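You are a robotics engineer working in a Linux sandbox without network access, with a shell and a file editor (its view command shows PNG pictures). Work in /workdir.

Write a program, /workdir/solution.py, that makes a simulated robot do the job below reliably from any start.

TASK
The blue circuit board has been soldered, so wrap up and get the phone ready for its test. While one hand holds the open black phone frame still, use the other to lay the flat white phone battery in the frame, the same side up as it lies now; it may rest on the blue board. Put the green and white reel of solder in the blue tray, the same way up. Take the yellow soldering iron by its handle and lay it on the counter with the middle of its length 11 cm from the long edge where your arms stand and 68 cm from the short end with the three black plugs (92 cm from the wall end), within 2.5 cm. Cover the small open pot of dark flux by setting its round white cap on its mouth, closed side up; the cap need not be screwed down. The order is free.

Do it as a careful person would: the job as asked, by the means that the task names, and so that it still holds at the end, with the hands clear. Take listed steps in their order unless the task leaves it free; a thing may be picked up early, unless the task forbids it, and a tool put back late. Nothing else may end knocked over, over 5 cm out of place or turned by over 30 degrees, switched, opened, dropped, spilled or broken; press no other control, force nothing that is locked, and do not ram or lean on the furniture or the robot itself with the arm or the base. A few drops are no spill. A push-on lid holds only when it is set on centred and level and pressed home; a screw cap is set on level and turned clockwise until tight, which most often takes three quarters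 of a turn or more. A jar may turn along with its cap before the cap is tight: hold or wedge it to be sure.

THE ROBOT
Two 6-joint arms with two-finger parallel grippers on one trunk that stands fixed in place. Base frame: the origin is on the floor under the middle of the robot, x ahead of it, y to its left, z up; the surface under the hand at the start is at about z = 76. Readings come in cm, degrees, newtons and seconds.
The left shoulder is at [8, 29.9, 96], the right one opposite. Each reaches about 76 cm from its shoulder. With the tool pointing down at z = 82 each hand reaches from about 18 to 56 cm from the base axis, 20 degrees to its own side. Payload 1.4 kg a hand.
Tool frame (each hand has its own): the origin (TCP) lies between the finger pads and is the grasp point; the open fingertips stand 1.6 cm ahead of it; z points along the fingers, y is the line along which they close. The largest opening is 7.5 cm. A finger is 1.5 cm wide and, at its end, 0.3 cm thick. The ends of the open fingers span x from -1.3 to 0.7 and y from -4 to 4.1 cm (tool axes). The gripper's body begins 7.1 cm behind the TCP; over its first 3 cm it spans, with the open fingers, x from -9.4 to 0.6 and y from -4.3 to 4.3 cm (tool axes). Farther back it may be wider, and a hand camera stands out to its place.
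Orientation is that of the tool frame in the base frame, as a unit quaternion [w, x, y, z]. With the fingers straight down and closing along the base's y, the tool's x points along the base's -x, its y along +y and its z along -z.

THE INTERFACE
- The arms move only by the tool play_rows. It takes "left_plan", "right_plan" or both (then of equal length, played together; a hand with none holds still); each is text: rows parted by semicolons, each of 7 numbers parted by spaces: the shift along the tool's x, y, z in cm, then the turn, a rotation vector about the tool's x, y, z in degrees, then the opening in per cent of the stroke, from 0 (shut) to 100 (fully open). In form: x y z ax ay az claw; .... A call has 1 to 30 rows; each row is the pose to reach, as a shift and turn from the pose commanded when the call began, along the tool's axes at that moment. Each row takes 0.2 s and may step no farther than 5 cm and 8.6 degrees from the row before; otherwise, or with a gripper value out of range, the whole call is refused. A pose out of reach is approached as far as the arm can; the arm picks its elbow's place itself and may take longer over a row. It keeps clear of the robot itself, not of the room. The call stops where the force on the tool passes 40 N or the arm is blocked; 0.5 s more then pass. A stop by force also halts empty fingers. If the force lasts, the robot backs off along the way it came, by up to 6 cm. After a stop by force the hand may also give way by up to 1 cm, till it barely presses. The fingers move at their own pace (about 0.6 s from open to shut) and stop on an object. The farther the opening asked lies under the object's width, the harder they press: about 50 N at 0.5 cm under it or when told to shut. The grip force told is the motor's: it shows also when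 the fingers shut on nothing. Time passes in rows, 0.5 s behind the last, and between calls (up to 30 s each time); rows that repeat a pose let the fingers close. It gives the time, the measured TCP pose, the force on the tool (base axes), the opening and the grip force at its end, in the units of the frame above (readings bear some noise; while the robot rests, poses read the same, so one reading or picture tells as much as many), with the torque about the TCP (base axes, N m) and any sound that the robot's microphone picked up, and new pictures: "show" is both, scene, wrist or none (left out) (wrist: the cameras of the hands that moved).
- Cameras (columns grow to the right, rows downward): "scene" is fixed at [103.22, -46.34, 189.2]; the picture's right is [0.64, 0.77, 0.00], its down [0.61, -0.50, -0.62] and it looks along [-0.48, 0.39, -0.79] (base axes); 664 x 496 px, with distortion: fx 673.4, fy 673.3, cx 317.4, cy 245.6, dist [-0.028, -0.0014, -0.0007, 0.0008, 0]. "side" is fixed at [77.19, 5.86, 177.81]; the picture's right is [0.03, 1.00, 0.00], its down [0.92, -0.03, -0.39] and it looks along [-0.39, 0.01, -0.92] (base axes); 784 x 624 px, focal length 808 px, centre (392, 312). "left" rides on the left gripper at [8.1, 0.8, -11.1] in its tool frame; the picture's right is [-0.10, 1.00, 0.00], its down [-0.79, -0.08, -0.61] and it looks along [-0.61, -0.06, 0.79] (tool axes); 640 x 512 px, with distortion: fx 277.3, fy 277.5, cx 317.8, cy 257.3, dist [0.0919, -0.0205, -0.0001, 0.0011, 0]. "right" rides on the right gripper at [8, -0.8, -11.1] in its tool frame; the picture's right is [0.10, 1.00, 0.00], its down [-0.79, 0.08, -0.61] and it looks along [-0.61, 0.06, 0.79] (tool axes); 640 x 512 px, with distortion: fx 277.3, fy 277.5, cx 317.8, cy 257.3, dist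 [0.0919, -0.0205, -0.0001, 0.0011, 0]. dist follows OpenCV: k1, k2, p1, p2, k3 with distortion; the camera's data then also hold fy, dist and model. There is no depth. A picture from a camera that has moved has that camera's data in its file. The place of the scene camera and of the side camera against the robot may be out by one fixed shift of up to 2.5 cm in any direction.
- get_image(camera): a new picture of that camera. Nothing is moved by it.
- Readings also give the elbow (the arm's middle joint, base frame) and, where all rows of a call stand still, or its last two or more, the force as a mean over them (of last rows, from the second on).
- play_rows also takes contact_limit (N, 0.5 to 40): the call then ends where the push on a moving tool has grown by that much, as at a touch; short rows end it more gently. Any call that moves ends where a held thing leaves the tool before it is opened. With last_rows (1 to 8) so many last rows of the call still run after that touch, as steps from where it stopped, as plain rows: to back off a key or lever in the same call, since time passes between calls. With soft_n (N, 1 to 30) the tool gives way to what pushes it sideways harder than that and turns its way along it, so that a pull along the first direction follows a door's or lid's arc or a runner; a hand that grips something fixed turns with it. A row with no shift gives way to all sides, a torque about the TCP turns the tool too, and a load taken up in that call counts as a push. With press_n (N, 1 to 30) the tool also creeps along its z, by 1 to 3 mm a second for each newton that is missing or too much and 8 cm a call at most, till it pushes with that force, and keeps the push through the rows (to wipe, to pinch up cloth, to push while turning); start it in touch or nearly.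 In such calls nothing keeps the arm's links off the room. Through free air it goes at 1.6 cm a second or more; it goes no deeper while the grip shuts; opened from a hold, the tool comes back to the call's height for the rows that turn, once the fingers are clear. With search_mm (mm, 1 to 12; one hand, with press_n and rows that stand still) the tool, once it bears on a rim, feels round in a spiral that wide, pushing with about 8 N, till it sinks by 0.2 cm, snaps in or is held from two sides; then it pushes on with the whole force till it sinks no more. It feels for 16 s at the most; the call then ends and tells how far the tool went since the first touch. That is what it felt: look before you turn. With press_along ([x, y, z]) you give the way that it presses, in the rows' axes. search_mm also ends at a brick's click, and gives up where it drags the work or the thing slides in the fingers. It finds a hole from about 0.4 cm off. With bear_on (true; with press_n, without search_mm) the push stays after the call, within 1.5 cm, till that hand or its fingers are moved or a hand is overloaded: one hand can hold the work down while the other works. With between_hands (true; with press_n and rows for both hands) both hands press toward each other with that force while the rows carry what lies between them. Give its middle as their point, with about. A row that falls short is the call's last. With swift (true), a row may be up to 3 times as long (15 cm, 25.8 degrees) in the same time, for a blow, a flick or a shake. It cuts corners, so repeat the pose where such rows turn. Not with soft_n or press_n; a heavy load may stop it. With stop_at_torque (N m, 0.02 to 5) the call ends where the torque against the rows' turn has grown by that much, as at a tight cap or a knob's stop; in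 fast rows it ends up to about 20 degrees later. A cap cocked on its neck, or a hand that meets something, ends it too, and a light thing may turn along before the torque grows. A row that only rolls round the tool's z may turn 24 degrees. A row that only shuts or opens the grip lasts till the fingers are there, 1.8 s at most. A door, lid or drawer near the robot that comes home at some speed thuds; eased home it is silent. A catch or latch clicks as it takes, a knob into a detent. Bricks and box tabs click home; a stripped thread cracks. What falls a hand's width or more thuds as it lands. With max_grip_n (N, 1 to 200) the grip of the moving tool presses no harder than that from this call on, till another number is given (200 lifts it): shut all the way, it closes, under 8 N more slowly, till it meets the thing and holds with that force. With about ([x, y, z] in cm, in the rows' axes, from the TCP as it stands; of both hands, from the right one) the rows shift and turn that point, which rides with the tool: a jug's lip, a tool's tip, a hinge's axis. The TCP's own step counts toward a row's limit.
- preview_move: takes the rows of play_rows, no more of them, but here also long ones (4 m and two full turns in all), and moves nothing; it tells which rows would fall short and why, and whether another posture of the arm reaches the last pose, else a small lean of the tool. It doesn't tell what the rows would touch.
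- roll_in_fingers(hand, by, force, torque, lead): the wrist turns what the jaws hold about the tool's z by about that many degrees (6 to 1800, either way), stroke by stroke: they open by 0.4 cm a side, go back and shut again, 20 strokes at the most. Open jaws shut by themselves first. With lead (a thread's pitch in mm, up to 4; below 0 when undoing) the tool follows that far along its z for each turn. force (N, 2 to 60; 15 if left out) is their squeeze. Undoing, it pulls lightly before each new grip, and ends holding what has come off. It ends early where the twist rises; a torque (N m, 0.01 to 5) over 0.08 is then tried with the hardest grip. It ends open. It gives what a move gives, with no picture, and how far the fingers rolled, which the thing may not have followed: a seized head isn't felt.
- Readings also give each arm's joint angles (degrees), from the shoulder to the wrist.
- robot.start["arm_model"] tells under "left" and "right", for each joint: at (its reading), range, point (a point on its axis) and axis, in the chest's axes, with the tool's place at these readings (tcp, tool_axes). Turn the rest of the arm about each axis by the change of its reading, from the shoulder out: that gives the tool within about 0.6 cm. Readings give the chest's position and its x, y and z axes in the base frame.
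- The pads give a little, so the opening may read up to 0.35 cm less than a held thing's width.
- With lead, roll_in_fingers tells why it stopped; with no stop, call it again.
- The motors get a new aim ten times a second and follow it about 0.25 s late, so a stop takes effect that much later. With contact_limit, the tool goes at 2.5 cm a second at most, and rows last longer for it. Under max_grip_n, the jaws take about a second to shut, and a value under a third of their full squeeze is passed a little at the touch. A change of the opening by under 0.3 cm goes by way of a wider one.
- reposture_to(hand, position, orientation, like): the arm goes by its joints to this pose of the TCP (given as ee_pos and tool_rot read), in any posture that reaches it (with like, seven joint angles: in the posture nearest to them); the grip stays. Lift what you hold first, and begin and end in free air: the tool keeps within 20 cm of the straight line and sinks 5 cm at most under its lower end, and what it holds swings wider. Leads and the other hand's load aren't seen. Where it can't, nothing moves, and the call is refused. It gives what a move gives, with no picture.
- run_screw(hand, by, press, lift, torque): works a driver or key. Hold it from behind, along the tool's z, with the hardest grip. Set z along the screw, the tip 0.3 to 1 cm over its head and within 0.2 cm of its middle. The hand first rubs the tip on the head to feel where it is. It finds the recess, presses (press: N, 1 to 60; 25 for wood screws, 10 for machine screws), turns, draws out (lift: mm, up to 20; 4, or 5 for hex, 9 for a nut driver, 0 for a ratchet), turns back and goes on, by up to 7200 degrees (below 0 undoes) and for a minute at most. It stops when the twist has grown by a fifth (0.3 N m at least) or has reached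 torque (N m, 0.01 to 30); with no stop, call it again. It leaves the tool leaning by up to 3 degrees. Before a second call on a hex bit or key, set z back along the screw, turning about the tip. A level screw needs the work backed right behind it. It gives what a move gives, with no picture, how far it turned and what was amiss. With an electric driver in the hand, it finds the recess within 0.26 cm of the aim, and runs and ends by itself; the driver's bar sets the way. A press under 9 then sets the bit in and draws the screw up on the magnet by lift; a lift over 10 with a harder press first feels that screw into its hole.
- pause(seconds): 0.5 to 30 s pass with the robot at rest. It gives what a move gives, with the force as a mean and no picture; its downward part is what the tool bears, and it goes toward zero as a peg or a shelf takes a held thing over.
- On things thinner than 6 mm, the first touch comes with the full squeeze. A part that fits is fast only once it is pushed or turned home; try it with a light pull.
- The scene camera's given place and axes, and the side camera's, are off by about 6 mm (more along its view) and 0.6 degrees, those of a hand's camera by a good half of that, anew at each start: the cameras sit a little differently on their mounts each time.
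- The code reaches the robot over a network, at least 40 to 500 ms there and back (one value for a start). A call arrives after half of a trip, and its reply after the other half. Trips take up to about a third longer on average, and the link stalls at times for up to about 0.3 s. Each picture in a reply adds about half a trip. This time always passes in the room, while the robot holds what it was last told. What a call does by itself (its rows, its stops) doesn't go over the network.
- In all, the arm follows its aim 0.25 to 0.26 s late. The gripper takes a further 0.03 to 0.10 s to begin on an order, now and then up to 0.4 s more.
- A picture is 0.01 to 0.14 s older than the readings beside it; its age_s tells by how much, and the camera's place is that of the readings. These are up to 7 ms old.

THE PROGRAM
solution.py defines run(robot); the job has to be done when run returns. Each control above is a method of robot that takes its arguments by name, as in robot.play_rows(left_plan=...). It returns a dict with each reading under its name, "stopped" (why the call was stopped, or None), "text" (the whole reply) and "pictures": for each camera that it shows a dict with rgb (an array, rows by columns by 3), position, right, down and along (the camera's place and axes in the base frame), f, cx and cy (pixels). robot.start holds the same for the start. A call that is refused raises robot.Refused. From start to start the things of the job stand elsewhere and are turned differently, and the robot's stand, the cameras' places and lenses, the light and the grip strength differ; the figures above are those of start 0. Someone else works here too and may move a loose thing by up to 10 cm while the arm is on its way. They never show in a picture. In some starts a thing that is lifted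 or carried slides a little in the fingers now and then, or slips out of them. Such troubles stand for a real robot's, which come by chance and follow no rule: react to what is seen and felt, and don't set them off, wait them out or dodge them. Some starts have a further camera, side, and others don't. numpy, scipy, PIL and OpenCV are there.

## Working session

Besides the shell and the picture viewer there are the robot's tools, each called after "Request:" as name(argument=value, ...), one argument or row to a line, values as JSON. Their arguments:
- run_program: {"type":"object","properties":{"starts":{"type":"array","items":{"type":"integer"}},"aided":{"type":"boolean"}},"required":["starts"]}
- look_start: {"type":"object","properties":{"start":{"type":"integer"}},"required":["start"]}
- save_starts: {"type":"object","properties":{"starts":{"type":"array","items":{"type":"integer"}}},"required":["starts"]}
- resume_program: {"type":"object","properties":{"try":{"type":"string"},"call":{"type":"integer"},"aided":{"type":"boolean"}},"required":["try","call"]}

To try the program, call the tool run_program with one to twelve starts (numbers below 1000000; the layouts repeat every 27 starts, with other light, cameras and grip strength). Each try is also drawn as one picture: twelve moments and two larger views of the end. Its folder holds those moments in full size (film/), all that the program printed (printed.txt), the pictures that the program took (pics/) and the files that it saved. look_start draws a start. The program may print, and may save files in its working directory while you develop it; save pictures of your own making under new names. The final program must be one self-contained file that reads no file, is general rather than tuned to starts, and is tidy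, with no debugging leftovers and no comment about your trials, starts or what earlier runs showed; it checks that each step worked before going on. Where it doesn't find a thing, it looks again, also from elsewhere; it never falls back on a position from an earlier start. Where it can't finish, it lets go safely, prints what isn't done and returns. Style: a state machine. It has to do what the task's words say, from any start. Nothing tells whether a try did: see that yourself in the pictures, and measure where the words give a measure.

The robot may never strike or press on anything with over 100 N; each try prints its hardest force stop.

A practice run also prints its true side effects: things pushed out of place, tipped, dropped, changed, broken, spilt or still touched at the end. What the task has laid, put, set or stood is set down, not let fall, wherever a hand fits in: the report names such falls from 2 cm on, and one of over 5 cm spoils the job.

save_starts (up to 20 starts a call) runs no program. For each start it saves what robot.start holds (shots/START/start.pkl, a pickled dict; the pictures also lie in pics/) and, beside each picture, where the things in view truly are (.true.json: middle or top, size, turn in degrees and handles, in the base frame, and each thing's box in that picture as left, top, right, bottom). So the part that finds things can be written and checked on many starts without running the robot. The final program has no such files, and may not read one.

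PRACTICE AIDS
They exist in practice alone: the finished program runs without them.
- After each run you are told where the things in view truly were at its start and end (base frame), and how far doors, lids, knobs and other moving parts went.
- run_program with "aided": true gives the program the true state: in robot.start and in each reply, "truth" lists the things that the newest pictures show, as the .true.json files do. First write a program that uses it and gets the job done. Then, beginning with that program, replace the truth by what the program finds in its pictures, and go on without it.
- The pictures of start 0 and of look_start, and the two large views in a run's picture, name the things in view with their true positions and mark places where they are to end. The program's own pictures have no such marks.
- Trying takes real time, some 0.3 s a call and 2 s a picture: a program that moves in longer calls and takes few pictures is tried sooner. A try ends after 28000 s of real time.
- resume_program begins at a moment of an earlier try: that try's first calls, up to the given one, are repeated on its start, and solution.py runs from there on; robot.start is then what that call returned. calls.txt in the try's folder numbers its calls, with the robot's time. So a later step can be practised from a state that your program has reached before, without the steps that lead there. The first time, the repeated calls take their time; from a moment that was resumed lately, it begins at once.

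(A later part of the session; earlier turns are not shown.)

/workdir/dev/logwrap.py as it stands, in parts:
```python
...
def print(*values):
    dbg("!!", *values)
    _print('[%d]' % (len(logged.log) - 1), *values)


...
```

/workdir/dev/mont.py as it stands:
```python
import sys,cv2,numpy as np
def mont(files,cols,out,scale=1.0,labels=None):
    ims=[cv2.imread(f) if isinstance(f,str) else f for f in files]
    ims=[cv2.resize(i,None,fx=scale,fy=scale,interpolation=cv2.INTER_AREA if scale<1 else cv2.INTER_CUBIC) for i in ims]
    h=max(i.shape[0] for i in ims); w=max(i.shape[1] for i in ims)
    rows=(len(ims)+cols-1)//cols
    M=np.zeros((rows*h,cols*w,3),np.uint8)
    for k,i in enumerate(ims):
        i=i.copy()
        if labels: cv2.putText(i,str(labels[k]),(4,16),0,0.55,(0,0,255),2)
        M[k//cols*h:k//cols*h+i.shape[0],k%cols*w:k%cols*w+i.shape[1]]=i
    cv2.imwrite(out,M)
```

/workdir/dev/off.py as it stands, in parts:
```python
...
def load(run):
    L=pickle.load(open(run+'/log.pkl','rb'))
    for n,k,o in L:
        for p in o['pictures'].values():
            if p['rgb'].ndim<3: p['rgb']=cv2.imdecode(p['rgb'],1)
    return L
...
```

```bash
cd /workdir; cat dev/parts/70_job.py; cat dev/logwrap.py dev/off.py
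```

```text
# ---------------------------------------------------------------- the four chores

def find(kind, views, centre, radius, base=0.0):
    """Pose of a thing in these views, or None."""
    score, place = kind.search(views, centre, radius, base)
    dbg("   find", kind.name, score, place[:3, 3], yaw_of(place))  # DBG
    return place if score >= kind.least else None


def confirm(kind, place, view, slack):
    """Make sure from close by that a thing still lies where it was seen."""
    score, seen = kind.search([view], place[:2, 3], slack + 1.5, place[2, 3] - COUNTER)
    turned = abs(wrap(yaw_of(seen) - yaw_of(place), kind.period)) if kind.period else 0
    dbg("   confirm", kind.name, score, (seen - place)[:2, 3], turned)  # DBG
    if score < 0.4 * kind.least or apart(seen, place) > slack or turned > 12:
        raise Trouble(f"the {kind.name} is no longer where it was")


class Ground:
    """What lies on the counter around a point."""

    def __init__(self, views, point, radius):
        self.grid = Grid.around(point, radius, 0.15)
        self.found = traits(*mosaic(views, self.grid, 0.3), self.grid)

    def share(self, trait, points):
        """How much of this trait there is at those of the points that were seen."""
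        cells = self.grid.cell(points)
        return self.found[trait][cells].sum() / (self.found["seen"][cells].sum() + 1)


def patch(xs, ys):
    return np.array([(x, y, 0) for x in xs for y in ys])


class Chore:
    """One thing to be carried to its goal by one hand."""

    kind = target = None  # the thing, and what it is to end in or on
    side, force, lean, rolls = "left", 15, 28, (0,)
    litter = "no white"  # the trait of what the fingertips should not come down on
    hover = 0.0  # of the fingertips over the thing's base; at 0 they feel for it
    lift, slack = 3.0, 0.8  # how high it is carried, and how far a close look may place it from a look from above

    def __init__(self, job):
        self.places, self.job = job.places, job
        self.arm = getattr(job.rig, self.side)
        self.tries, self.done = 0, False

    def grips(self):
        """Ways to take the thing: offset along it, turn of the hand against it, its width there, and a cost."""
        yaw = yaw_of(self.places[self.kind])
        return [(0, turned - yaw, 2 * self.kind.body.half[0], (turned / 90) ** 2) for turned in range(-60, 61, 20)]

    def goals(self):
        """Poses in which the thing may end, each with a cost."""
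        raise NotImplementedError

    def fulfilled(self):
        raise NotImplementedError

    def crowding(self, hand, gap):
        """The cost of coming near other things with the hand in this pose."""
        if POT not in self.places or self.target is POT:
            return 0
        pot = np.array([(*xy, z) for xy in POT.body.outline(1.0)[0] for z in (2, 3.5, POT.height)])
        return 30 * ramp(clearance(hand, gap, apply(self.places[POT], pot)), 1.2, 0) ** 2

    def check_target(self, view):
        """Make sure, with the thing held over its target, that the target is still there."""

    def see(self, views, kind):
        """Pose of the thing or its target in these views, or None."""
        return find(kind, views, self.places[kind][:2, 3], 13)

    def round_goals(self, base):
        place, target = self.places[self.kind], self.places[self.target]
        return [(flat_pose(*target[:2, 3], yaw_of(place) + turned, target[2, 3] + base), 0) for turned in range(-60, 61, 20)]


class LayIron(Chore):
    kind, force, lean, rolls, litter, hover, slack = IRON, 35, 30, (0, 8, 16), "dark", 0.4, 3.5
    wish = "lay the soldering iron at its place on the counter"

    @property
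    def spot(self):
        return self.job.corner @ pose((11, 68, 0))

    def grips(self):
        return [(offset, turned, 2.0, abs(offset + 1) / 3) for offset in (0, -1, -2.5, -4) for turned in (0, 180)]

    def goals(self):
        """Across the counter, tip to the front, the iron has most room and its cord hardly moves."""
        ground = Ground(sum(self.job.overview.values(), []), self.spot[:2, 3], 16)
        outline = patch(np.linspace(-13.5, 13.5, 40), (-1.5, 0, 1.5))
        goals = []
        for yaw in range(130, 250, 10):
            for aside in (-1, 0, 1):
                goal = self.spot @ flat_pose(0, 0, yaw, 0) @ pose((0, aside, 0))
                points = apply(goal, outline)
                points = points[apply(np.linalg.inv(self.job.corner), points)[:, 0] > 1]
                taken = ground.share("dark", points) + ground.share("blue", points)
                cost = 25 * taken + ((yaw - 190) / 25) ** 2 + 0.6 * abs(aside)
                goals += [(goal @ pose_about(np.array([0, 0, 1.1]), (np.radians(spin), 0, 0)), cost + abs(spin) / 40)
                          for spin in range(-24, 25, 8)]
        return goals

    def fulfilled(self):
        return apart(self.places[IRON], self.spot) < 1.8


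class StowReel(Chore):
    kind, target, side, force, litter, hover, lift, slack = REEL, TRAY, "right", 20, "blue", 0.7, 3.6, 1.0
    wish = "put the reel of solder in the tray"

    def goals(self):
        return self.round_goals(0.4)

    def check_target(self, view):
        floor = apply(self.places[TRAY], patch(np.linspace(-4, 4, 17), np.linspace(-5, 5, 21)))
        dbg("   tray", Ground([view], floor.mean(0), 8).share("blue", floor))  # DBG
        if Ground([view], floor.mean(0), 8).share("blue", floor) < 0.8:
            raise Trouble("the tray is no longer where it was")

    def fulfilled(self):
        x, y, z = (np.linalg.inv(self.places[TRAY]) @ self.places[REEL])[:3, 3]
        return abs(x) < 2.0 and abs(y) < 5.0 and z < 1.0


class FitBattery(Chore):
    kind, target, lean = BATTERY, FRAME, 26
    wish = "lay the battery in the phone frame while the other hand holds it"
    press, frame_was_held = None, False

    @property
    def frame(self):
        """The frame's pose, with x pointing away from the hand that holds it."""
        frame = self.places[FRAME]
        return frame if frame[1, 0] > 0 else frame @ flat_pose(0, 0, 180, 0)

    def grips(self):
        across = [(offset, turned, 4.5, offset ** 2 / 2) for offset in (0, -0.7, 0.7, -1.4, 1.4) for turned in (0, 180)]
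        return across + [(0, turned, 6.3, 1.5) for turned in (90, 270)]

    def goals(self):
        iron = apply(np.linalg.inv(self.frame) @ self.places[IRON], patch(np.linspace(-13, 13, 27), [0]))
        if FRAME.body.distance(iron[:, 0], iron[:, 1]).min() < 0:
            raise Trouble("the iron lies over the frame")
        # The other hand presses on the frame's end, swung outward to leave room.
        spot = apply(self.frame, np.array([-7.1, 1.0, FRAME.height]))
        self.press = hand_pose(spot, np.clip(yaw_of(self.frame) - 90, -20, 10), 28, 33)
        return [(self.frame @ flat_pose(along, 0, yaw, 0.5), along - 1.6) for yaw in (0, 180) for along in (1.6, 2.3)]

    def crowding(self, hand, gap):
        near = apart(hand, self.frame) < 4
        other_hand = 20 * ramp(clearance(hand, gap, hand_points(self.press, 0)), 2.5, 0) ** 2 if near else 0
        return super().crowding(hand, gap) + other_hand

    def fulfilled(self):
        battery = np.linalg.inv(self.frame) @ self.places[BATTERY]
        corners = apply(battery, patch(*np.outer(BATTERY.body.half, (-1, 1))))
        return self.frame_was_held and (np.abs(corners[:, :2]) < (7.2, 3.7)).all() and battery[2, 3] < 1.0


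class CoverPot(Chore):
    kind, target, lift, slack = CAP, POT, 7.5, 0.6
    wish = "cover the flux pot with its cap"
    SEAT = 4.2  # height of the cap's lower edge when it sits on the pot

    def see(self, views, kind):
        on_pot = find(CAP, views, self.places[POT][:2, 3], 1.5, self.SEAT)
        if on_pot is not None:
            return on_pot if kind is CAP else self.places[POT]
        return super().see(views, kind)

    def goals(self):
        return self.round_goals(self.SEAT)

    def check_target(self, view):
        confirm(POT, self.places[POT], view, 0.8)

    def fulfilled(self):
        cap, pot = self.places[CAP], self.places[POT]
        return apart(cap, pot) < 1.0 and abs(cap[2, 3] - pot[2, 3] - self.SEAT) < 0.3


class Plan:
    """How a chore's thing is taken and where it is put: the easiest way that keeps clear of other things."""

    def __init__(self, chore, views):
        self.chore, self.cost, self.place = chore, np.inf, chore.places[chore.kind]
        goals = sorted(chore.goals(), key=lambda goal: goal[1])
        for cost, pick, width, gap in sorted(self.picks(views), key=lambda option: option[0]):
            cost += self.effort(pick, gap) if cost < self.cost else 0
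            for goal, extra in goals:
                put = goal @ np.linalg.inv(self.place) @ pick
                total = cost + extra + ((heading(put) - heading(pick)) / 200) ** 2 + (4 * put[2, 1]) ** 2
                if total < self.cost and (total := total + self.effort(put, min(width + 1.2, STROKE))) < self.cost:
                    self.cost, self.pick, self.goal, self.width, self.gap = total, pick, goal, width, gap
        if self.cost == np.inf:
            raise Trouble(f"no grip on the {chore.kind.name} is in reach")
        put = self.goal @ np.linalg.inv(self.place) @ self.pick  # DBG
        dbg("   plan", self.cost, "heading", heading(self.pick), heading(put), "lean", np.degrees(np.arcsin(-self.pick[2, 0])), "roll", np.degrees(np.arcsin([self.pick[2, 1], put[2, 1]])), "width", self.width, "offset", (np.linalg.inv(self.place) @ self.pick @ np.r_[GRIP_POINT, 1])[0], "goal", self.goal[:3, 3], yaw_of(self.goal))  # DBG

    def picks(self, views):
        """Cost, pose of the hand, width of the thing and opening of the fingers for each way to take it."""
        chore, ground = self.chore, Ground(views, self.place[:2, 3], 10)
        for offset, turned, width, cost in chore.grips():
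            gap, seat = min(width + 1.8, STROKE), self.place @ flat_pose(offset, 0, turned, 0)
            for side in (-1, 1):
                swept = patch(np.linspace(-1.0, 0.8, 10), side * np.linspace(width / 2 + 0.3, gap / 2 + 0.6, 7))
                cost += 12 * ground.share(chore.litter, apply(seat, swept))
            for lean in (20, 24, 28, 32, 35, 38):
                for roll in chore.rolls:
                    pick = hand_pose(seat[:3, 3] + (0, 0, chore.hover), yaw_of(seat), lean, roll, gap)
                    yield cost + ((lean - chore.lean) / 10) ** 2 + (roll / 10) ** 2, pick, width, gap

    def effort(self, hand, gap):
        return np.inf if abs(heading(hand)) > 118 else strain(self.chore.arm, hand) + self.chore.crowding(hand, gap)


# ---------------------------------------------------------------- the state machine

# Tool position, yaw and lean of the left and of the right hand for the pictures that take in the whole counter.
SURVEY = (
    (((40, 32, 98), 0, 0), ((40, -16, 98), 0, 0)),
    (((49, 36, 95), 0, 6), ((49, -16, 94), 20, 10)),
    (((54, 36, 91), 10, 20), ((47, -6, 91), 65, 20)),
    (((49, 22, 92), 55, 10), ((50, -24, 91), 0, 15)),
    (((47, 32, 91), -65, 15), ((55, -34, 93), 0, 20)),
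    (((48, 14, 94), -20, 9), ((47, -30, 94), -45, 5)),
    (((55, 10, 91), -25, 25), ((46, -56, 94), -25, 8)),
    (((41, 13, 96), 0, 1), ((38, -48, 98), -15, 0)),
)
SURVEY_SHIFTS = ((0, 0, 0), (-3, 2, 2), (1, -2, -1))
MOST_TRIES = 6
MOST_TRIES = 3  # DBG


class Job:
    """Each state is a method that returns the next state."""

    def __init__(self, robot):
        self.rig = Rig(robot)
        self.places, self.overview, self.corner = {}, {}, None
        self.chores = [chore(self) for chore in (LayIron, StowReel, FitBattery, CoverPot)]
        self.chore = self.plan = self.views = self.in_hand = None
        self.surveys, self.reviews, self.calibrated = 0, 0, False

    def run(self):
        state = self.survey
        while state:
            dbg(state.__name__, self.chore.kind.name if self.chore else "")  # DBG
            try:
                state = state()
            except Trouble as trouble:
                print(f"{state.__name__}: {trouble}")
                state = self.recover if state not in (self.recover, self.finish) else self.finish if state == self.recover else None

    def survey(self):
        """Look over the whole counter: calibrate the arms on it, then find its corner and the things."""
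        rig, shift = self.rig, SURVEY_SHIFTS[self.surveys % len(SURVEY_SHIFTS)]
        self.surveys += 1
        if self.surveys > 8:
            return self.finish
        views = []
        for arm in rig.arms:
            rig.park(arm)
        for spots in SURVEY:
            rig.move({arm: shifted(tool_pose(*spot), *shift) for arm, spot in zip(rig.arms, spots)}, 0.8)
            views.append(rig.look(*rig.arms))
        self.overview = {arm: list(own) for arm, own in zip(rig.arms, zip(*views))}
        if not self.calibrated:
            if not all(calibrate(arm, own) for arm, own in self.overview.items()):
                return self.survey
            join(rig.right, self.overview[rig.right], self.overview[rig.left])
            self.calibrated = True
            dbg("   errors", *[repr(arm.errors.tolist()) for arm in rig.arms])  # DBG
        if self.corner is None:
            self.corner = counter_corner(self.overview[rig.right])
            dbg("   corner", self.corner is not None and apply(self.corner, np.array([11, 68, 0])))  # DBG
        for chore in self.chores:
            for kind in filter(None, () if chore.done else (chore.kind, chore.target)):
                place = find(kind, self.overview[chore.arm], (53, 25 if chore.side == "left" else -26), 28)
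                if place is not None:
                    self.places[kind] = place
        if (self.corner is None or len(self.places) < 7) and self.surveys < len(SURVEY_SHIFTS):
            return self.survey
        return self.choose

    def choose(self):
        for self.chore in self.chores:
            known = all(kind in self.places for kind in filter(None, (self.chore.kind, self.chore.target)))
            if known and self.corner is not None and not self.chore.done and self.chore.tries <= MOST_TRIES:
                for arm in self.rig.arms:
                    if arm is not self.chore.arm:
                        self.rig.park(arm)
                return self.locate
        return self.review

    def look_down(self, arm, place):
        self.rig.rise(arm, TRAVEL)
        arm.opening = 100.0
        views = []
        for aside in (6, -6):
            self.rig.go(arm, viewpoint(arm, place[:3, 3], aside), 0.8)
            views += self.rig.look(arm)
        return views

    def locate(self):
        """Look at the thing and its target from above. This also tells whether the chore is done."""
        chore, seen_from = self.chore, None
        for kind in filter(None, (chore.target, chore.kind)):
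            for _ in range(2):
                if seen_from is None or apart(seen_from, self.places[kind]) > 4:
                    seen_from = self.places[kind]
                    self.views = self.look_down(chore.arm, seen_from)
                place = chore.see(self.views, kind)
                if place is None:
                    chore.tries += 1
                    return self.survey
                self.places[kind] = place
                if apart(seen_from, place) <= 4:
                    break
        chore.done = chore.fulfilled()
        chore.tries += not chore.done
        return self.choose if chore.done or chore.tries > MOST_TRIES else self.approach

    def approach(self):
        rig, chore, arm = self.rig, self.chore, self.chore.arm
        self.plan = plan = Plan(chore, self.views)
        arm.opening = 100 * plan.gap / STROKE
        rig.go(arm, at_height(plan.pick, max(TRAVEL, plan.pick[2, 3] + 6)))
        rig.go(arm, shifted(plan.pick, z=3.8), 0.5)
        confirm(chore.kind, plan.place, *rig.look(arm), chore.slack)
        return self.grasp

    def grasp(self):
        rig, chore, arm, plan = self.rig, self.chore, self.chore.arm, self.plan
        height = rig.touch(arm, plan.pick, -0.2 if chore.hover else 0.8)
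        dbg("   height", height)  # DBG
        if height > 0.7:
            raise Trouble(f"the fingers met something beside the {chore.kind.name}")
        rig.grip(arm, 0, chore.force)
        self.views = rig.look(arm)
        dbg("   gap", arm.gap)  # DBG
        if not plan.width - 0.55 < arm.gap < plan.width + 0.35:
            raise Trouble(f"the fingers did not close on the {chore.kind.name}")
        self.in_hand = np.linalg.inv(arm.tool) @ plan.place
        self.in_hand[1, 3] -= apply(self.in_hand, np.array([0, 0, chore.kind.height / 2]))[1]  # the fingers centre it
        plan.pick = arm.tool
        return self.lift

    @property
    def put(self):
        return self.plan.goal @ np.linalg.inv(self.in_hand)

    def check_load(self):
        if self.chore.arm.gap < self.plan.width - 0.8:
            raise Trouble(f"the {self.chore.kind.name} slipped out of the fingers")

    def lift(self):
        chore, plan = self.chore, self.plan
        lift = chore.lift
        way = np.linspace(plan.place[:2, 3], plan.goal[:2, 3], 20)
        if POT in self.places and np.linalg.norm(way - self.places[POT][:2, 3], axis=1).min() < 6.5:
            lift = max(lift, POT.height + 1.6)
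        self.rig.rise(chore.arm, plan.pick[2, 3] + max(COUNTER + lift - plan.place[2, 3], 2))
        self.check_load()
        return self.hold if chore.target is FRAME else self.carry

    def hold(self):
        """With the battery waiting beside the frame, the other hand presses the frame's near corner down."""
        rig, frame, press, arm = self.rig, self.chore.frame, self.chore.press, self.rig.right
        rig.go(rig.left, at_height(shifted(self.put, *10 * frame[:3, 0]), rig.left.tool[2, 3]), 0.6)
        self.check_load()
        rig.go(arm, at_height(press, TRAVEL + 2))
        confirm(FRAME, frame, *rig.look(arm), 1.2)
        arm.opening = 0.0
        rig.go(arm, shifted(press, z=3.5), 0.3)
        height, _ = rig.lower(arm, press, 0.8, push=2.3)
        dbg("   height", height, arm.force)  # DBG
        if not -0.45 < height < 1.0:
            raise Trouble("the fingers missed the frame")
        self.chore.frame_was_held = True
        return self.carry

    def carry(self):
        rig, chore, arm = self.rig, self.chore, self.chore.arm
        rig.go(arm, at_height(self.put, arm.tool[2, 3]), 0.6)
        view, = rig.look(arm)
        self.check_load()
        body = np.array([(*xy, z) for xy in chore.kind.body.outline(0.5)[0] for z in (0, chore.kind.height)])
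        view.hide(apply(arm.tool @ self.in_hand, body), 3)
        chore.check_target(view)
        return self.set_down

    def let_go(self, arm):
        self.rig.grip(arm, arm.gap + 1.2)
        self.in_hand = None
        self.rig.rise(arm, max(TRAVEL, arm.tool[2, 3] + 4))

    def set_down(self):
        rig, chore, arm = self.rig, self.chore, self.chore.arm
        height = rig.touch(arm, self.put, 1.0)
        dbg("   height", height)  # DBG
        self.check_load()
        if not -1.0 < height < 1.5:
            raise Trouble(f"the {chore.kind.name} did not come to rest where it should")
        self.places[chore.kind] = self.plan.goal
        self.let_go(arm)
        if chore.target is FRAME:
            rig.park(rig.right)
        return self.locate

    def recover(self):
        """Put back what is still in the hand, and draw both hands back."""
        rig, chore = self.rig, self.chore
        if chore and chore.target is FRAME:
            rig.park(rig.right)
        if self.in_hand is not None:
            arm, pick = chore.arm, self.plan.pick
            if arm.gap > self.plan.width - 0.8:
                rig.rise(arm, max(self.put[2, 3], pick[2, 3]) + 2.5)
                rig.go(arm, at_height(pick, arm.tool[2, 3]), 0.6)
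                rig.touch(arm, pick, 1.0)
            self.places[chore.kind] = at_height(arm.tool @ self.in_hand, COUNTER)
            self.let_go(arm)
        for arm in rig.arms:
            if arm.opening == 0 and arm.gap > 0.5:
                self.let_go(arm)
            rig.rise(arm, TRAVEL)
        return self.choose if self.calibrated else self.survey

    def review(self):
        """Look at everything once more, as a later chore may have disturbed an earlier one."""
        self.reviews += 1
        if self.reviews > 1:
            return self.finish
        for chore in self.chores[:-1]:
            chore.done = False
        return self.choose

    def finish(self):
        for arm in self.rig.arms:
            self.rig.park(arm)
        for chore in self.chores:
            if not chore.done:
                print("Not done:", chore.wish)
        return None


def run(robot):
    Job(robot).run()


import pickle as _pickle


class _Logged:
    def __init__(self, robot):
        self._robot, self.start, self.Refused = robot, robot.start, robot.Refused
        self.log = [("start", {}, self._pack(robot.start))]
        self.truth = {}
        self._note(robot.start)

    def _note(self, reply):
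        for t in reply.get("truth") or []:
            if "centre" in t:
                self.truth[t["name"]] = t

    @staticmethod
    def _pack(reply):
        out = dict(reply)
        out["pictures"] = {k: dict(v, rgb=cv2.imencode(".jpg", v["rgb"], [cv2.IMWRITE_JPEG_QUALITY, 98, cv2.IMWRITE_JPEG_SAMPLING_FACTOR, cv2.IMWRITE_JPEG_SAMPLING_FACTOR_444])[1]) for k, v in (reply.get("pictures") or {}).items()}
        return out

    def __getattr__(self, name):
        def call(**k):
            reply = getattr(self._robot, name)(**k)
            self.log.append((name, k, self._pack(reply)))
            self._note(reply)
            return reply
        return call


_run = run


def dbg(*values):
    _print('[%d]' % (len(logged.log) - 1), *[v.round(2) if isinstance(v, np.ndarray) else '%.2f' % v if isinstance(v, (float, np.floating)) else v for v in values], file=_trace, flush=True)


_print = print


def print(*values):
    dbg("!!", *values)
    _print('[%d]' % (len(logged.log) - 1), *values)


def run(robot):
    global logged, _trace
    _trace = open("trace.txt", "w")
    cv2.setNumThreads(1)
    np.set_printoptions(precision=2, suppress=True, linewidth=200)
    logged = _Logged(robot)
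    try:
        _run(logged)
    finally:
        _pickle.dump(logged.log, open("log.pkl", "wb"))
import sys,pickle,time,glob,os,importlib.util
import numpy as np,cv2
np.set_printoptions(precision=2,suppress=True,linewidth=220)
src=''.join(open(f).read() for f in sorted(glob.glob('/workdir/dev/parts/*.py')))
open('/workdir/dev/sol_built.py','w').write(src+'\ndef dbg(*v): pass\n')
sys.path.insert(0,'/workdir/dev')
from sol_built import *
import sol_built as S
from mont import mont
def load(run):
    L=pickle.load(open(run+'/log.pkl','rb'))
    for n,k,o in L:
        for p in o['pictures'].values():
            if p['rgb'].ndim<3: p['rgb']=cv2.imdecode(p['rgb'],1)
    return L
def truth(L,upto=None):
    T={}
    for n,k,o in L[:upto]:
        for t in o.get('truth') or []:
            if 'centre' in t: T[t['name']]=t
    return T
def mkviews(L,lo=1,hi=None,arms=None):
    arms=arms or {s:Arm(s,L[0][2]) for s in('left','right')};V=[]
    for i,(n,k,o) in list(enumerate(L))[:hi]:
        if 'left_ee_pos' in o:
            for a in arms.values(): a.update(o)
        if i>=lo:
            for c,p in o['pictures'].items():
                if c in arms: V.append(View(arms[c],p));V[-1].i=i
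    return arms,V
def u8(rgb): return np.uint8(np.clip(rgb[...,::-1]*210,0,255)).copy()
import re,ast
def replay(run,hi=None):
    """arms with the calibration of the run; returns L, arms, view(i,side), goto(i)"""
    L=load(run);arms={s:Arm(s,L[0][2]) for s in('left','right')}
    m=re.findall(r'errors (\[.*?\]) (\[.*?\])',open(run+('/trace.txt' if os.path.exists(run+'/trace.txt') else '/printed.txt')).read())[-1]
    for a,e in zip(arms.values(),m): a.errors=np.array(ast.literal_eval(e))
    def goto(i):
        for a in arms.values(): a.update(L[i][2])
    def view(i,side=None):
        goto(i);c=[c for c in L[i][2]['pictures'] if c in arms and (side is None or c[0]==side[0])][0]
        v=View(arms[c],L[i][2]['pictures'][c]);v.i=i;return v
    return L,arms,view,goto
```

```bash
cd /workdir; cat dev/cp.py; ls runs | tail -30; ls runs/011_start0; sed -n '/^.*locate cap/,$p' runs/011_start0/trace.txt | head -70
```

```text
# cap: true offsets against the believed ones
import sys; sys.path.insert(0,'/workdir/dev')
from off import *
N={'blue parts tray':'tray','solder reel':'reel','yellow soldering iron':'iron','phone frame':'frame','white phone battery':'battery','white flux pot cap':'cap','small flux pot':'pot'}
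def tr(L,i,nm):
    for j in range(i,-1,-1):
        for t in L[j][2].get('truth') or []:
            if N.get(t['name'])==nm and 'centre' in t and t['size'][2]>0.3: return t
def calls(run,pat): return [int(m[1]) for l in open(run+'/trace.txt') for m in [re.match(r'\[(\d+)\] +'+pat,l)] if m]
def nums(run,pat):
    return [(int(m[1]),np.array(re.findall(r'-?\d+\.?\d*',m[2]),float)) for l in open(run+'/trace.txt') for m in [re.match(r'\[(\d+)\] +'+pat+'(.*)',l)] if m]
if __name__=='__main__':
  for run in sys.argv[1:]:
    L,arms,view,goto=replay(run);a=arms['left']
    g=calls(run,'grasp cap')[0];l=calls(run,'lift cap')[0];s=calls(run,'set_down cap')[0];e=[c for c in calls(run,'locate cap') if c>s][0]
    cap=[v for c,v in nums(run,'find cap') if c<=g][-1][1:4];pot=[v for c,v in nums(run,'find pot') if c<=g][-1][1:4]
    tc=np.array(tr(L,g,'cap')['centre']);tp=np.array(tr(L,g,'pot')['centre'])
    goto(l);h1=a.tool;tc1=np.array(tr(L,l,'cap')['centre'])
    print(run,'seen-true cap',(cap-tc)[:2],'pot',(pot-tp)[:2],'cap moved by grip',(tc1-tc)[:2],'hand-cap',apply(h1,GRIP_POINT)[:2]-cap[:2],'conf',nums(run,'confirm cap')[0][1][:3],nums(run,'confirm pot')[0][1][:3])
    ih=np.linalg.inv(h1)@np.r_[cap[:2],76.5,1];ih[1]=0
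    for i in range(s,e-4):
        goto(i);c,p=tr(L,i,'cap'),tr(L,i,'pot');b=(a.tool@ih)[:3]
        if c['centre'][2]<81.8 or i==s: print('   ',i,'believed',(b-np.r_[pot[:2],80.7]).round(2),'true',np.array(c['centre'])-np.r_[tp[:2],80.7],'pot',(np.array(p['centre'])-tp)[:2],'tilt',c['tilt'],p['tilt'],'gap',a.gap)
003_start0
004_start0
005_start0
005_start22
005_start3
006_start0
006_start1
006_start10
006_start5
006_start7
006_start8
007_start0
008_start1
008_start2
009_start0
010_start0
010_start1
011_start0
011_start1
011_start10
011_start14
011_start3
011_start5
011_start7
011_start8
calls.txt
film
film.png
log.pkl
pics
printed.txt
solution.py
trace.txt
[206] locate cap
[210]    find cap 0.05 [58.06 33.56 80.34] 0.00
[210]    find pot 0.75 [56.81 33.31 76.19] 0.00
[214]    find cap 0.01 [51.86 27.66 80.2 ] 0.00
[214]    find cap 0.86 [45.87 44.42 76.07] 0.00
[214] approach cap
[214]    plan 0.70 heading -20.00 -20.00 lean 28.00 roll [0. 0.] width 3.45 offset -0.00 goal [56.81 33.31 80.39] 0.00
[217]    confirm cap 0.19 [0.1  0.03] 0
[217] grasp cap
[218]       lower [-0.03 -0.02  3.84] lag 0.00 ang 0.61
[219]       lower [-0.23 -0.11  2.7 ] lag 0.00 ang 0.46
[220]       lower [0.14 0.1  1.79] lag 0.00 ang 0.59
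[221]       lower [0.14 0.03 1.23] lag 0.00 ang 0.33
[222]       lower [0.15 0.07 0.96] lag 0.00 ang 0.24
[223]       lower [-0.1  -0.06  0.41] lag 0.00 ang 0.61
[224]       lower [ 0.11 -0.    0.27] lag 0.15 ang 0.44
[225]       lower [0.08 0.05 0.24] lag 0.42 ang 0.39
[226]       lower [0.09 0.04 0.24] lag 0.72 ang 0.35
[227]       lower [0.08 0.04 0.22] lag 1.00 ang 0.35
[228]       lower [ 0.11 -0.    0.22] lag 1.30 ang 0.40
[229]    height 0.22
[231]    gap 3.39
[231] lift cap
[232]       rise [-0.25 -0.11  0.06]
[233]       rise [-0.23 -0.12  0.37]
[234]       rise [-0.06  0.02  0.99]
[235]       rise [-0.17 -0.02  7.04]
[235] carry cap
[237]    confirm pot 0.48 [ 0.   -0.09] 0
[237] set_down cap
[238]       lower [-0.03  0.08  2.79] lag 0.00 ang 0.29
[239]       lower [0.25 0.04 2.12] lag 0.00 ang 0.59
[240]       lower [0.07 0.06 1.24] lag 0.00 ang 0.19
[241]       lower [0.04 0.06 1.04] lag 0.00 ang 0.19
[242]       lower [0.07 0.01 0.74] lag 0.00 ang 0.19
[243]       lower [ 0.04 -0.02  0.5 ] lag 0.00 ang 0.28
[244]       lower [0.14 0.13 0.39] lag 0.19 ang 0.34
[245]       lower [0.18 0.02 0.4 ] lag 0.51 ang 0.41
[246]       lower [ 0.23 -0.01  0.36] lag 0.76 ang 0.78
[247]       lower [ 0.27 -0.02  0.36] lag 1.06 ang 0.90
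[248]       lower [ 0.31 -0.02  0.36] lag 1.37 ang 0.90
[249]    height 0.36
[251]       rise [-0.33 -0.01  0.04]
[252]       rise [-0.14 -0.07  0.28]
[253]       rise [-0.13 -0.03  0.31]
[254]       rise [-0.01 -0.04  0.83]
[255]       rise [0.08 0.17 4.14]
[255] locate cap
[259]    find cap 0.82 [57.21 33.35 80.27] 0.00
[259]    find cap 0.82 [57.21 33.35 80.27] 0.00
[259] choose cap
[259] review cap
[259] choose cap
[260] locate iron
[264]    find iron 0.89 [51.82  0.79 76.  ] -172.51
[264] choose iron
[265] locate reel
[269]    find tray 0.73 [ 46.79 -11.63  76.  ] -0.73
[269]    find reel 0.47 [ 46.94 -11.6   76.4 ] -0.00
[269] choose reel
[270] locate battery
[274]    find frame 0.27 [50.25 18.85 76.23] 91.77
[274]    find battery 0.51 [50.33 19.95 76.8 ] 90.64
[274] choose battery
[274] review cap
[274] finish cap
```

```bash
cd /workdir; python3 - <<'E'
import json,glob
d=json.load(open(sorted(glob.glob('shots/0/*scene*.true.json')+glob.glob('shots/0/pics/*scene*.true.json'))[0]))
for t in (d if isinstance(d,list) else d.get('things',d)):
    print(t)
E
```

```text
{'name': 'phone frame', 'centre': [49.5, 18.5, 76.3], 'size': [15.6, 8.6, 0.7], 'yaw': -92.0, 'tilt': 0, 'foot_top_z': [76.0, 76.7], 'box': [343, 227, 423, 288]}
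{'name': 'white phone battery', 'centre': [45.3, 33.0, 76.3], 'size': [6.3, 4.5, 0.6], 'yaw': 71.0, 'tilt': 0, 'foot_top_z': [76.0, 76.5], 'box': [401, 200, 436, 223]}
{'name': 'solder reel', 'centre': [52.3, -28.6, 77.5], 'size': [5.4, 7.7, 3.0], 'yaw': 61.0, 'tilt': 0, 'foot_top_z': [76.0, 79.0], 'box': [185, 376, 217, 415]}
{'name': 'blue parts tray', 'top': [45.5, -12.0, 76.3], 'size': [15.0, 9.0], 'yaw': -90.0}
{'name': 'yellow soldering iron', 'centre': [58.3, 10.1, 77.1], 'size': [26.9, 2.2, 2.2], 'yaw': 121.0, 'tilt': 2, 'foot_top_z': [75.6, 78.6], 'box': [362, 251, 401, 364]}
{'name': 'repair counter', 'top': [54.0, 23.0, 76.0], 'size': [54.0, 24.0], 'yaw': -90.0}
{'name': 'white flux pot cap', 'centre': [44.8, 44.0, 76.5], 'size': [3.5, 3.4, 1.0], 'yaw': -90.0, 'tilt': 0, 'foot_top_z': [76.0, 76.9], 'box': [444, 179, 459, 192]}
{'name': 'small flux pot', 'centre': [55.6, 32.9, 78.3], 'size': [3.1, 3.1, 4.7], 'yaw': -78.0, 'tilt': 0, 'foot_top_z': [76.0, 80.7], 'box': [445, 220, 463, 246]}
{'name': 'blue parts tray', 'centre': [45.5, -12.0, 76.8], 'size': [16.0, 10.0, 1.6], 'yaw': -90.0, 'tilt': 0, 'foot_top_z': [76.0, 77.6], 'box': [206, 285, 301, 366]}
{'name': 'warmer key', 'centre': [63.7, -30.2, 81.6], 'handles': [[63.7, -30.2, 81.8]], 'moves': 'slides', 'axis': [0.0, 0.0, -1.0], 'now': -0.0, 'shut_open': [0.0, 0.2], 'box': [224, 438, 235, 449]}
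{'name': 'steel pry rod', 'centre': [60.8, -20.5, 76.3], 'size': [10.0, 0.7, 0.6], 'yaw': -108.0, 'tilt': 0, 'foot_top_z': [76.0, 76.6], 'box': [240, 399, 294, 420]}
{'name': 'metal shield plate', 'centre': [55.2, -7.5, 76.5], 'size': [3.7, 1.5, 0.2], 'yaw': -128.0, 'tilt': 0, 'foot_top_z': [76.4, 76.6], 'box': [295, 342, 313, 350]}
{'name': 'screen warmer', 'centre': [66.2, -39.5, 79.3], 'size': [25.0, 11.0, 6.6], 'yaw': -90.0, 'tilt': 0, 'foot_top_z': [76.0, 82.6], 'box': [116, 420, 275, 509]}
{'name': 'white wall charger', 'centre': [62.0, -12.7, 77.1], 'size': [5.7, 3.0, 2.2], 'yaw': -105.0, 'tilt': 0, 'foot_top_z': [76.0, 78.2], 'box': [289, 372, 323, 396]}
{'name': 'glass screen guard', 'centre': [56.7, -7.0, 76.1], 'size': [10.4, 5.8, 0.2], 'yaw': -151.0, 'tilt': 0, 'foot_top_z': [76.0, 76.2], 'box': [287, 330, 341, 373]}
{'name': 'black back cover', 'centre': [57.4, -7.1, 76.3], 'size': [13.0, 5.8, 0.2], 'yaw': -128.0, 'tilt': 0, 'foot_top_z': [76.2, 76.4], 'box': [278, 338, 349, 368]}
```

```bash
cd /workdir; for r in runs/011_*; do echo $r; awk '/locate cap/{f=1} f' $r/trace.txt | grep -E "find (cap|pot)|height|confirm|plan" | head -12 | cut -c1-150; done
```

```text
runs/011_start0
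[210]    find cap 0.05 [58.06 33.56 80.34] 0.00
[210]    find pot 0.75 [56.81 33.31 76.19] 0.00
[214]    find cap 0.01 [51.86 27.66 80.2 ] 0.00
[214]    find cap 0.86 [45.87 44.42 76.07] 0.00
[214]    plan 0.70 heading -20.00 -20.00 lean 28.00 roll [0. 0.] width 3.45 offset -0.00 goal [56.81 33.31 80.39] 0.00
[217]    confirm cap 0.19 [0.1  0.03] 0
[229]    height 0.22
[237]    confirm pot 0.48 [ 0.   -0.09] 0
[249]    height 0.36
[259]    find cap 0.82 [57.21 33.35 80.27] 0.00
[259]    find cap 0.82 [57.21 33.35 80.27] 0.00
runs/011_start1
[216]    find cap 0.09 [48.5 25.2 80.3] -0.00
[216]    find pot 0.73 [53.54 30.8  76.04] 0.00
[220]    find cap 0.08 [55.13 30.58 80.23] 0.00
[220]    find cap 0.86 [39.6  38.82 75.93] 0.00
[220]    plan 1.15 heading -20.00 -20.00 lean 28.00 roll [0. 0.] width 3.45 offset -0.00 goal [53.54 30.8  80.24] 0.00
[223]    confirm cap 0.15 [0.19 0.02] 0
[235]    height 0.13
[243]    confirm pot 0.53 [ 0.1  -0.14] 0
[254]    height 0.37
[264]    find cap 0.32 [54.16 31.08 80.38] -0.00
[264]    find pot 0.15 [61.41 27.01 75.99] 0.00
[282]    find cap 0.18 [54.5  35.4  75.78] -0.00
runs/011_start10
[213]    find cap 0.06 [58.54 22.75 80.13] 0.00
[213]    find pot 0.50 [64.26 28.19 76.17] 0.00
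[217]    find cap 0.07 [64.77 30.38 80.19] 0.00
[217]    find cap 0.85 [50.44 38.47 76.09] 0.00
[217]    plan 0.27 heading -20.00 -0.00 lean 28.00 roll [0. 0.] width 3.45 offset -0.00 goal [64.26 28.19 80.37] 20.00
[220]    confirm cap 0.20 [0.12 0.05] 0
[233]    height 0.14
[242]    confirm pot 0.54 [ 0.06 -0.14] 0
[255]    height 0.45
[264]    find cap 0.80 [64.59 28.15 80.56] 0.00
[264]    find cap 0.80 [64.59 28.15 80.56] 0.00
runs/011_start14
[194]    find cap 0.08 [62.87 29.63 80.22] 0.00
[194]    find pot 0.69 [62.15 31.51 76.05] 0.00
[198]    find cap 0.03 [56.33 25.65 80.19] 0.00
[198]    find cap 0.85 [49.64 39.08 75.76] 0.00
[198]    plan 0.39 heading -20.00 0.00 lean 28.00 roll [0. 0.] width 3.45 offset -0.00 goal [62.15 31.51 80.25] 20.00
[201]    confirm cap 0.28 [ 0.15 -0.12] 0
[213]    height 0.18
[221]    confirm pot 0.53 [-0.03 -0.12] 0
[234]    height 0.00
[243]    find cap 0.76 [61.67 31.54 80.21] 0.00
[243]    find cap 0.76 [61.67 31.54 80.21] 0.00
runs/011_start3
[210]    find cap 0.06 [57.43 25.91 80.03] 0.00
[210]    find pot 0.70 [62.05 31.18 76.23] 0.00
[214]    find cap 0.06 [56.74 25.22 80.21] 0.00
[214]    find cap 0.86 [50.35 39.56 76.12] 0.00
[214]    plan 0.26 heading -20.00 -0.00 lean 28.00 roll [0. 0.] width 3.45 offset -0.00 goal [62.05 31.18 80.43] 20.00
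[217]    confirm cap 0.20 [ 0.13 -0.  ] 0
[229]    height 0.19
[238]    confirm pot 0.46 [ 0.02 -0.09] 0
[249]    height 0.36
[258]    find cap 0.08 [62.67 30.97 80.16] 0.00
[258]    find pot 0.15 [71.26 27.72 76.01] 0.00
[276]    find cap 0.15 [71.78 31.44 76.14] -0.00
runs/011_start5
[231]    find cap 0.09 [51.23 37.31 80.27] 0.00
[231]    find pot 0.60 [49.8  35.55 76.03] 0.00
[235]    find cap 0.05 [44.62 30.46 80.2 ] 0.00
[235]    find cap 0.87 [43.86 44.21 75.89] 0.00
[235]    plan 1.20 heading 40.00 40.00 lean 28.00 roll [0. 0.] width 3.45 offset 0.00 goal [49.8  35.55 80.23] 0.00
[238]    confirm cap 0.66 [0.28 0.36] 0
[250]    height 0.27
[258]    confirm pot 0.56 [0.13 0.05] 0
[270]    height 0.25
[280]    find cap 0.16 [50.11 35.69 80.06] -0.00
[280]    find pot 0.09 [59.19 35.21 76.  ] 0.00
[298]    find cap 0.18 [65.65 35.87 76.08] 0.00
runs/011_start7
[197]    find cap 0.05 [57.29 38.51 80.15] 0.00
[197]    find pot 0.86 [55.78 37.17 76.2 ] 0.00
[201]    find cap 0.10 [57.23 35.46 80.17] 0.00
[201]    find cap 0.84 [45.4  44.16 76.11] 0.00
[201]    plan 0.46 heading -20.00 -20.00 lean 28.00 roll [0. 0.] width 3.45 offset -0.00 goal [55.78 37.17 80.4 ] 0.00
[204]    confirm cap 0.16 [0.04 0.04] 0
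[217]    height 0.16
[225]    confirm pot 0.70 [-0.01 -0.15] 0
[237]    height 0.40
[247]    find cap 0.75 [56.21 37.17 80.18] 0.00
[247]    find cap 0.75 [56.21 37.17 80.18] 0.00
runs/011_start8
[228]    find cap 0.07 [63.16 35.24 80.17] 0.00
[228]    find pot 0.66 [61.12 36.04 76.18] 0.00
[232]    find cap 0.08 [56.11 30.67 80.19] 0.00
[232]    find cap 0.86 [49.73 44.71 76.13] 0.00
[232]    plan 0.21 heading -20.00 -0.00 lean 28.00 roll [0. 0.] width 3.45 offset -0.00 goal [61.12 36.04 80.38] 20.00
[235]    confirm cap 0.23 [0.05 0.03] 0
[247]    height 0.20
[256]    confirm pot 0.43 [-0.06 -0.06] 0
[269]    height 0.13
[279]    find cap 0.74 [60.91 35.99 80.34] 0.00
[279]    find cap 0.74 [60.91 35.99 80.34] 0.00
```

```bash
cd /workdir; python3 dev/cp.py runs/011_start1 runs/011_start3 runs/011_start8 2>&1 | cut -c1-200
```

```text
runs/011_start1 seen-true cap [-0.2  -0.18] pot [-0.16 -0.2 ] cap moved by grip [0.1 0.2] hand-cap [0.26 0.15] conf [0.15 0.19 0.02] [ 0.53  0.1  -0.14]
    243 believed [0.21 0.16 4.24] true [0.1 0.3 4.1] pot [0. 0.] tilt 1 0 gap 3.38
    248 believed [-0.09 -0.05  0.77] true [-0.1  0.1  0.7] pot [0. 0.] tilt 1 0 gap 3.38
    249 believed [-0.02 -0.08  0.58] true [-0.1  0.1  0.5] pot [0. 0.] tilt 1 0 gap 3.38
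    250 believed [ 0.13 -0.05  0.6 ] true [0.1 0.1 0.5] pot [0. 0.] tilt 0 0 gap 3.38
    251 believed [ 0.31 -0.04  0.53] true [0.2 0.1 0.5] pot [0.1 0. ] tilt 0 0 gap 3.38
    252 believed [ 0.33 -0.02  0.5 ] true [0.3 0.  0.5] pot [0.1 0. ] tilt 0 0 gap 3.38
    253 believed [ 0.39 -0.    0.49] true [0.3 0.  0.5] pot [0.1 0. ] tilt 1 1 gap 3.38
    254 believed [ 0.4  -0.04  0.57] true [0.3 0.  0.5] pot [0.1 0. ] tilt 1 1 gap 3.38
    255 believed [0.11 0.   0.47] true [0.3 0.1 0.2] pot [0.1 0. ] tilt 13 0 gap 4.58
runs/011_start3 seen-true cap [0.55 0.56] pot [0.75 0.58] cap moved by grip [0.  0.1] hand-cap [0.18 0.03] conf [ 0.2   0.13 -0.  ] [ 0.46  0.02 -0.09]
    238 believed [0.25 0.09 4.24] true [0.3 0.1 4.1] pot [0. 0.] tilt 1 0 gap 3.4
    242 believed [-0.14  0.05  0.89] true [-0.1  0.1  0.8] pot [0. 0.] tilt 0 0 gap 3.4
    243 believed [-0.01  0.03  0.88] true [0.1 0.1 0.8] pot [0. 0.] tilt 0 0 gap 3.4
    244 believed [ 0.09 -0.01  0.54] true [0.2 0.  0.5] pot [0. 0.] tilt 0 0 gap 3.4
    245 believed [ 0.19 -0.    0.56] true [0.3 0.  0.5] pot [0. 0.] tilt 0 0 gap 3.4
    246 believed [ 0.22 -0.02  0.52] true [0.3 0.  0.5] pot [0. 0.] tilt 0 0 gap 3.4
    247 believed [ 0.28 -0.04  0.52] true [0.4 0.  0.5] pot [0.1 0. ] tilt 0 0 gap 3.4
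    248 believed [ 0.3  -0.02  0.47] true [0.4 0.  0.4] pot [0.1 0. ] tilt 1 0 gap 3.4
    249 believed [ 0.26 -0.01  0.53] true [0.4 0.  0.5] pot [0.1 0. ] tilt 1 1 gap 3.4
runs/011_start8 seen-true cap [-0.07  0.71] pot [0.12 0.84] cap moved by grip [0.  0.1] hand-cap [0.03 0.01] conf [0.23 0.05 0.03] [ 0.43 -0.06 -0.06]
    256 believed [0.38 0.08 4.25] true [0.3 0.2 4.2] pot [0. 0.] tilt 1 0 gap 3.41
    261 believed [ 0.06 -0.09  0.83] true [0.  0.  0.8] pot [0. 0.] tilt 0 0 gap 3.41
    262 believed [ 0.13 -0.06  0.64] true [0.1 0.  0.6] pot [0. 0.] tilt 0 0 gap 3.41
    263 believed [ 0.18 -0.01  0.46] true [0.2 0.  0.5] pot [0. 0.] tilt 0 0 gap 3.41
    264 believed [ 0.19 -0.06  0.42] true [0.2 0.  0.5] pot [0. 0.] tilt 0 0 gap 3.41
    265 believed [ 0.24 -0.01  0.33] true [0.2 0.  0.4] pot [0. 0.] tilt 2 0 gap 3.41
    266 believed [0.31 0.   0.26] true [0.3 0.  0.3] pot [0.1 0. ] tilt 7 0 gap 3.41
    267 believed [ 0.3  -0.05  0.24] true [0.3 0.  0.3] pot [0.1 0. ] tilt 7 0 gap 3.4
    268 believed [ 0.29 -0.04  0.2 ] true [0.3 0.  0.3] pot [0.1 0. ] tilt 7 0 gap 3.4
    269 believed [-0.2  -0.13  0.31] true [-0.2  0.   0.3] pot [-0.3  0. ] tilt 8 2 gap 3.4
    270 believed [-0.76 -0.11 -0.24] true [-0.3  0.   0. ] pot [-0.3  0. ] tilt 0 0 gap 4.59
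```

```bash
cd /workdir; cat > dev/lg.py <<'E'
import re,sys,numpy as np
free=[]
for run in sys.argv[1:]:
    prev=None;st=None
    for l in open(run+'/trace.txt'):
        m=re.match(r'\[(\d+)\] +lower \[(.*?)\] lag (\S+)',l)
        if not m:
            prev=None
            if re.match(r'\[\d+\] \w',l): st=l.split()[1:]
            continue
        p=np.array(m[2].split(),float);lag=float(m[3])
        if prev is not None and lag==0 and prev[1]>0: free.append((prev[1],prev[0][2],p[2],st[0],st[1],run[-8:],m[1]))
        prev=(p,lag)
free.sort(reverse=True)
print(len(free))
for f in free[:28]: print(f)
print(np.percentile([f[0] for f in free],[25,50,75,90]))
E
python3 dev/lg.py runs/011_*
```

```text
45
(1.32, np.float64(1.55), np.float64(0.27), 'grasp', 'iron', '1_start8', '32')
(1.3, np.float64(1.15), np.float64(0.84), 'set_down', 'battery', '1_start0', '176')
(1.01, np.float64(2.21), np.float64(1.11), 'grasp', 'iron', '1_start3', '29')
(0.98, np.float64(3.36), np.float64(2.52), 'set_down', 'reel', '_start10', '104')
(0.8, np.float64(0.68), np.float64(0.44), 'set_down', 'iron', '1_start8', '52')
(0.76, np.float64(3.47), np.float64(2.37), 'set_down', 'reel', '_start14', '89')
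(0.65, np.float64(2.04), np.float64(1.04), 'grasp', 'reel', '1_start0', '82')
(0.63, np.float64(1.45), np.float64(0.34), 'set_down', 'iron', '_start14', '39')
(0.61, np.float64(3.91), np.float64(2.83), 'set_down', 'battery', '1_start5', '192')
(0.6, np.float64(1.01), np.float64(0.79), 'hold', 'battery', '1_start8', '178')
(0.52, np.float64(2.97), np.float64(1.85), 'set_down', 'battery', '1_start3', '175')
(0.51, np.float64(3.58), np.float64(2.47), 'set_down', 'iron', '1_start1', '46')
(0.5, np.float64(2.23), np.float64(1.17), 'set_down', 'cap', '_start14', '225')
(0.47, np.float64(5.28), np.float64(4.3), 'set_down', 'battery', '1_start5', '190')
(0.46, np.float64(3.14), np.float64(2.13), 'set_down', 'battery', '_start10', '177')
(0.46, np.float64(1.36), np.float64(1.09), 'set_down', 'battery', '1_start8', '195')
(0.45, np.float64(2.69), np.float64(1.6), 'grasp', 'iron', '_start10', '30')
(0.44, np.float64(0.91), np.float64(0.57), 'hold', 'battery', '1_start5', '175')
(0.43, np.float64(2.74), np.float64(1.78), 'set_down', 'iron', '1_start7', '45')
(0.43, np.float64(2.08), np.float64(1.53), 'set_down', 'battery', '1_start8', '192')
(0.42, np.float64(3.36), np.float64(2.47), 'set_down', 'iron', '1_start8', '46')
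(0.39, np.float64(0.47), np.float64(0.24), 'grasp', 'iron', '1_start3', '33')
(0.29, np.float64(0.77), np.float64(0.43), 'set_down', 'cap', '1_start3', '244')
(0.26, np.float64(0.48), np.float64(0.2), 'grasp', 'iron', '_start10', '35')
(0.22, np.float64(0.79), np.float64(0.59), 'set_down', 'cap', '_start10', '249')
(0.22, np.float64(0.25), np.float64(0.01), 'set_down', 'iron', '_start14', '41')
(0.2, np.float64(1.19), np.float64(0.94), 'set_down', 'reel', '1_start0', '100')
(0.2, np.float64(1.06), np.float64(0.85), 'hold', 'battery', '1_start0', '158')
[0.17  0.29  0.51  0.784]
```

```bash
cd /workdir; cat dev/rd.py; grep -n -A22 "set_down battery" runs/011_start0/trace.txt | cut -c1-100 | head -30;  grep -n -A22 "set_down reel" runs/011_start0/trace.txt | cut -c1-100 | head -26
```

```text
# usage: rd.py run lo hi  -> readings per call
import sys,pickle,numpy as np
np.set_printoptions(precision=2,suppress=True,linewidth=220)
L=pickle.load(open(sys.argv[1]+'/log.pkl','rb'))
for i in range(int(sys.argv[2]),int(sys.argv[3])+1):
    n,k,o=L[i]
    if 'left_ee_pos' not in o: continue
    print(i,'t%.1f'%o['time'],' '.join(s[0].upper()+' '+str(np.array(o[s+'_ee_pos']))+' F'+str(np.round(o[s+'_wrist_force']))+' g%.2f'%o[s+'_finger_gap'] for s in('left','right')),'|',' '.join(s[0]+':'+k[s+'_plan'].split(';')[-1] for s in('left','right') if s+'_plan' in k))
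    if len(sys.argv)>4: print('     ',o['text'][:int(sys.argv[4])].replace('\n',' '))
147:[170] set_down battery
148-[171]       lower [ 0.1  -0.07  1.62] lag 0.42 ang 0.14
149-[172]       lower [ 0.18 -0.02  1.54] lag 0.76 ang 0.39
150-[173]       lower [ 0.24 -0.05  1.48] lag 1.04 ang 0.65
151-[174]       lower [-0.11  0.03  1.31] lag 1.16 ang 0.07
152-[175]       lower [-0.06 -0.01  1.15] lag 1.30 ang 0.14
153-[176]       lower [-0.08 -0.03  0.84] lag 0.00 ang 0.23
154-[177]       lower [ 0.17 -0.08  0.6 ] lag 0.00 ang 0.41
155-[178]       lower [ 0.23 -0.08  0.28] lag 0.00 ang 0.41
156-[179]       lower [ 0.2  -0.03  0.09] lag 0.00 ang 0.31
157-[180]       lower [ 0.14 -0.02 -0.02] lag 0.19 ang 0.31
158-[181]       lower [ 0.14 -0.01 -0.04] lag 0.47 ang 0.27
159-[182]       lower [ 0.18  0.05 -0.07] lag 0.74 ang 0.30
160-[183]       lower [ 0.17  0.02 -0.07] lag 1.04 ang 0.33
161-[184]       lower [ 0.13 -0.07 -0.09] lag 1.32 ang 0.42
162-[185]    height -0.09
163-[187]       rise [-0.08  0.03  0.01]
164-[188]       rise [-0.21  0.09  0.23]
165-[189]       rise [-0.46  0.08  0.57]
166-[190]       rise [-0.31  0.06  7.28]
167-[191]       rise [-0.03  0.01  0.04]
168-[192]       rise [-0.27 -0.22  0.09]
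169-[193]       rise [-0.28 -0.39  0.16]
80:[95] set_down reel
81-[96]       lower [ 0.04 -0.13  3.02] lag 0.00 ang 0.77
82-[97]       lower [ 0.11 -0.01  1.99] lag 0.00 ang 0.51
83-[98]       lower [0.29 0.12 1.29] lag 0.00 ang 0.39
84-[99]       lower [0.39 0.14 1.19] lag 0.20 ang 0.71
85-[100]       lower [0.03 0.11 0.94] lag 0.00 ang 0.17
86-[101]       lower [-0.    0.03  0.65] lag 0.00 ang 0.26
87-[102]       lower [-0.   -0.08  0.38] lag 0.00 ang 0.41
88-[103]       lower [0.14 0.1  0.3 ] lag 0.22 ang 0.24
89-[104]       lower [0.23 0.2  0.22] lag 0.44 ang 0.63
90-[105]       lower [0.48 0.17 0.22] lag 0.73 ang 1.46
91-[106]       lower [0.49 0.08 0.18] lag 0.99 ang 1.25
92-[107]       lower [0.39 0.22 0.16] lag 1.27 ang 1.07
93-[108]    height 0.16
94-[110]       rise [-0.57 -0.29 -0.12]
95-[111]       rise [-0.42 -0.1   0.21]
96-[112]       rise [-0.07  0.    0.62]
97-[113]       rise [0.17 0.09 7.28]
98-[113] locate reel
99-[117]    find tray 0.72 [ 46.74 -11.68  76.  ] -0.73
100-[117]    find reel 0.41 [ 46.94 -11.52  76.35] -0.00
101-[117] choose reel
102-[118] locate battery
```

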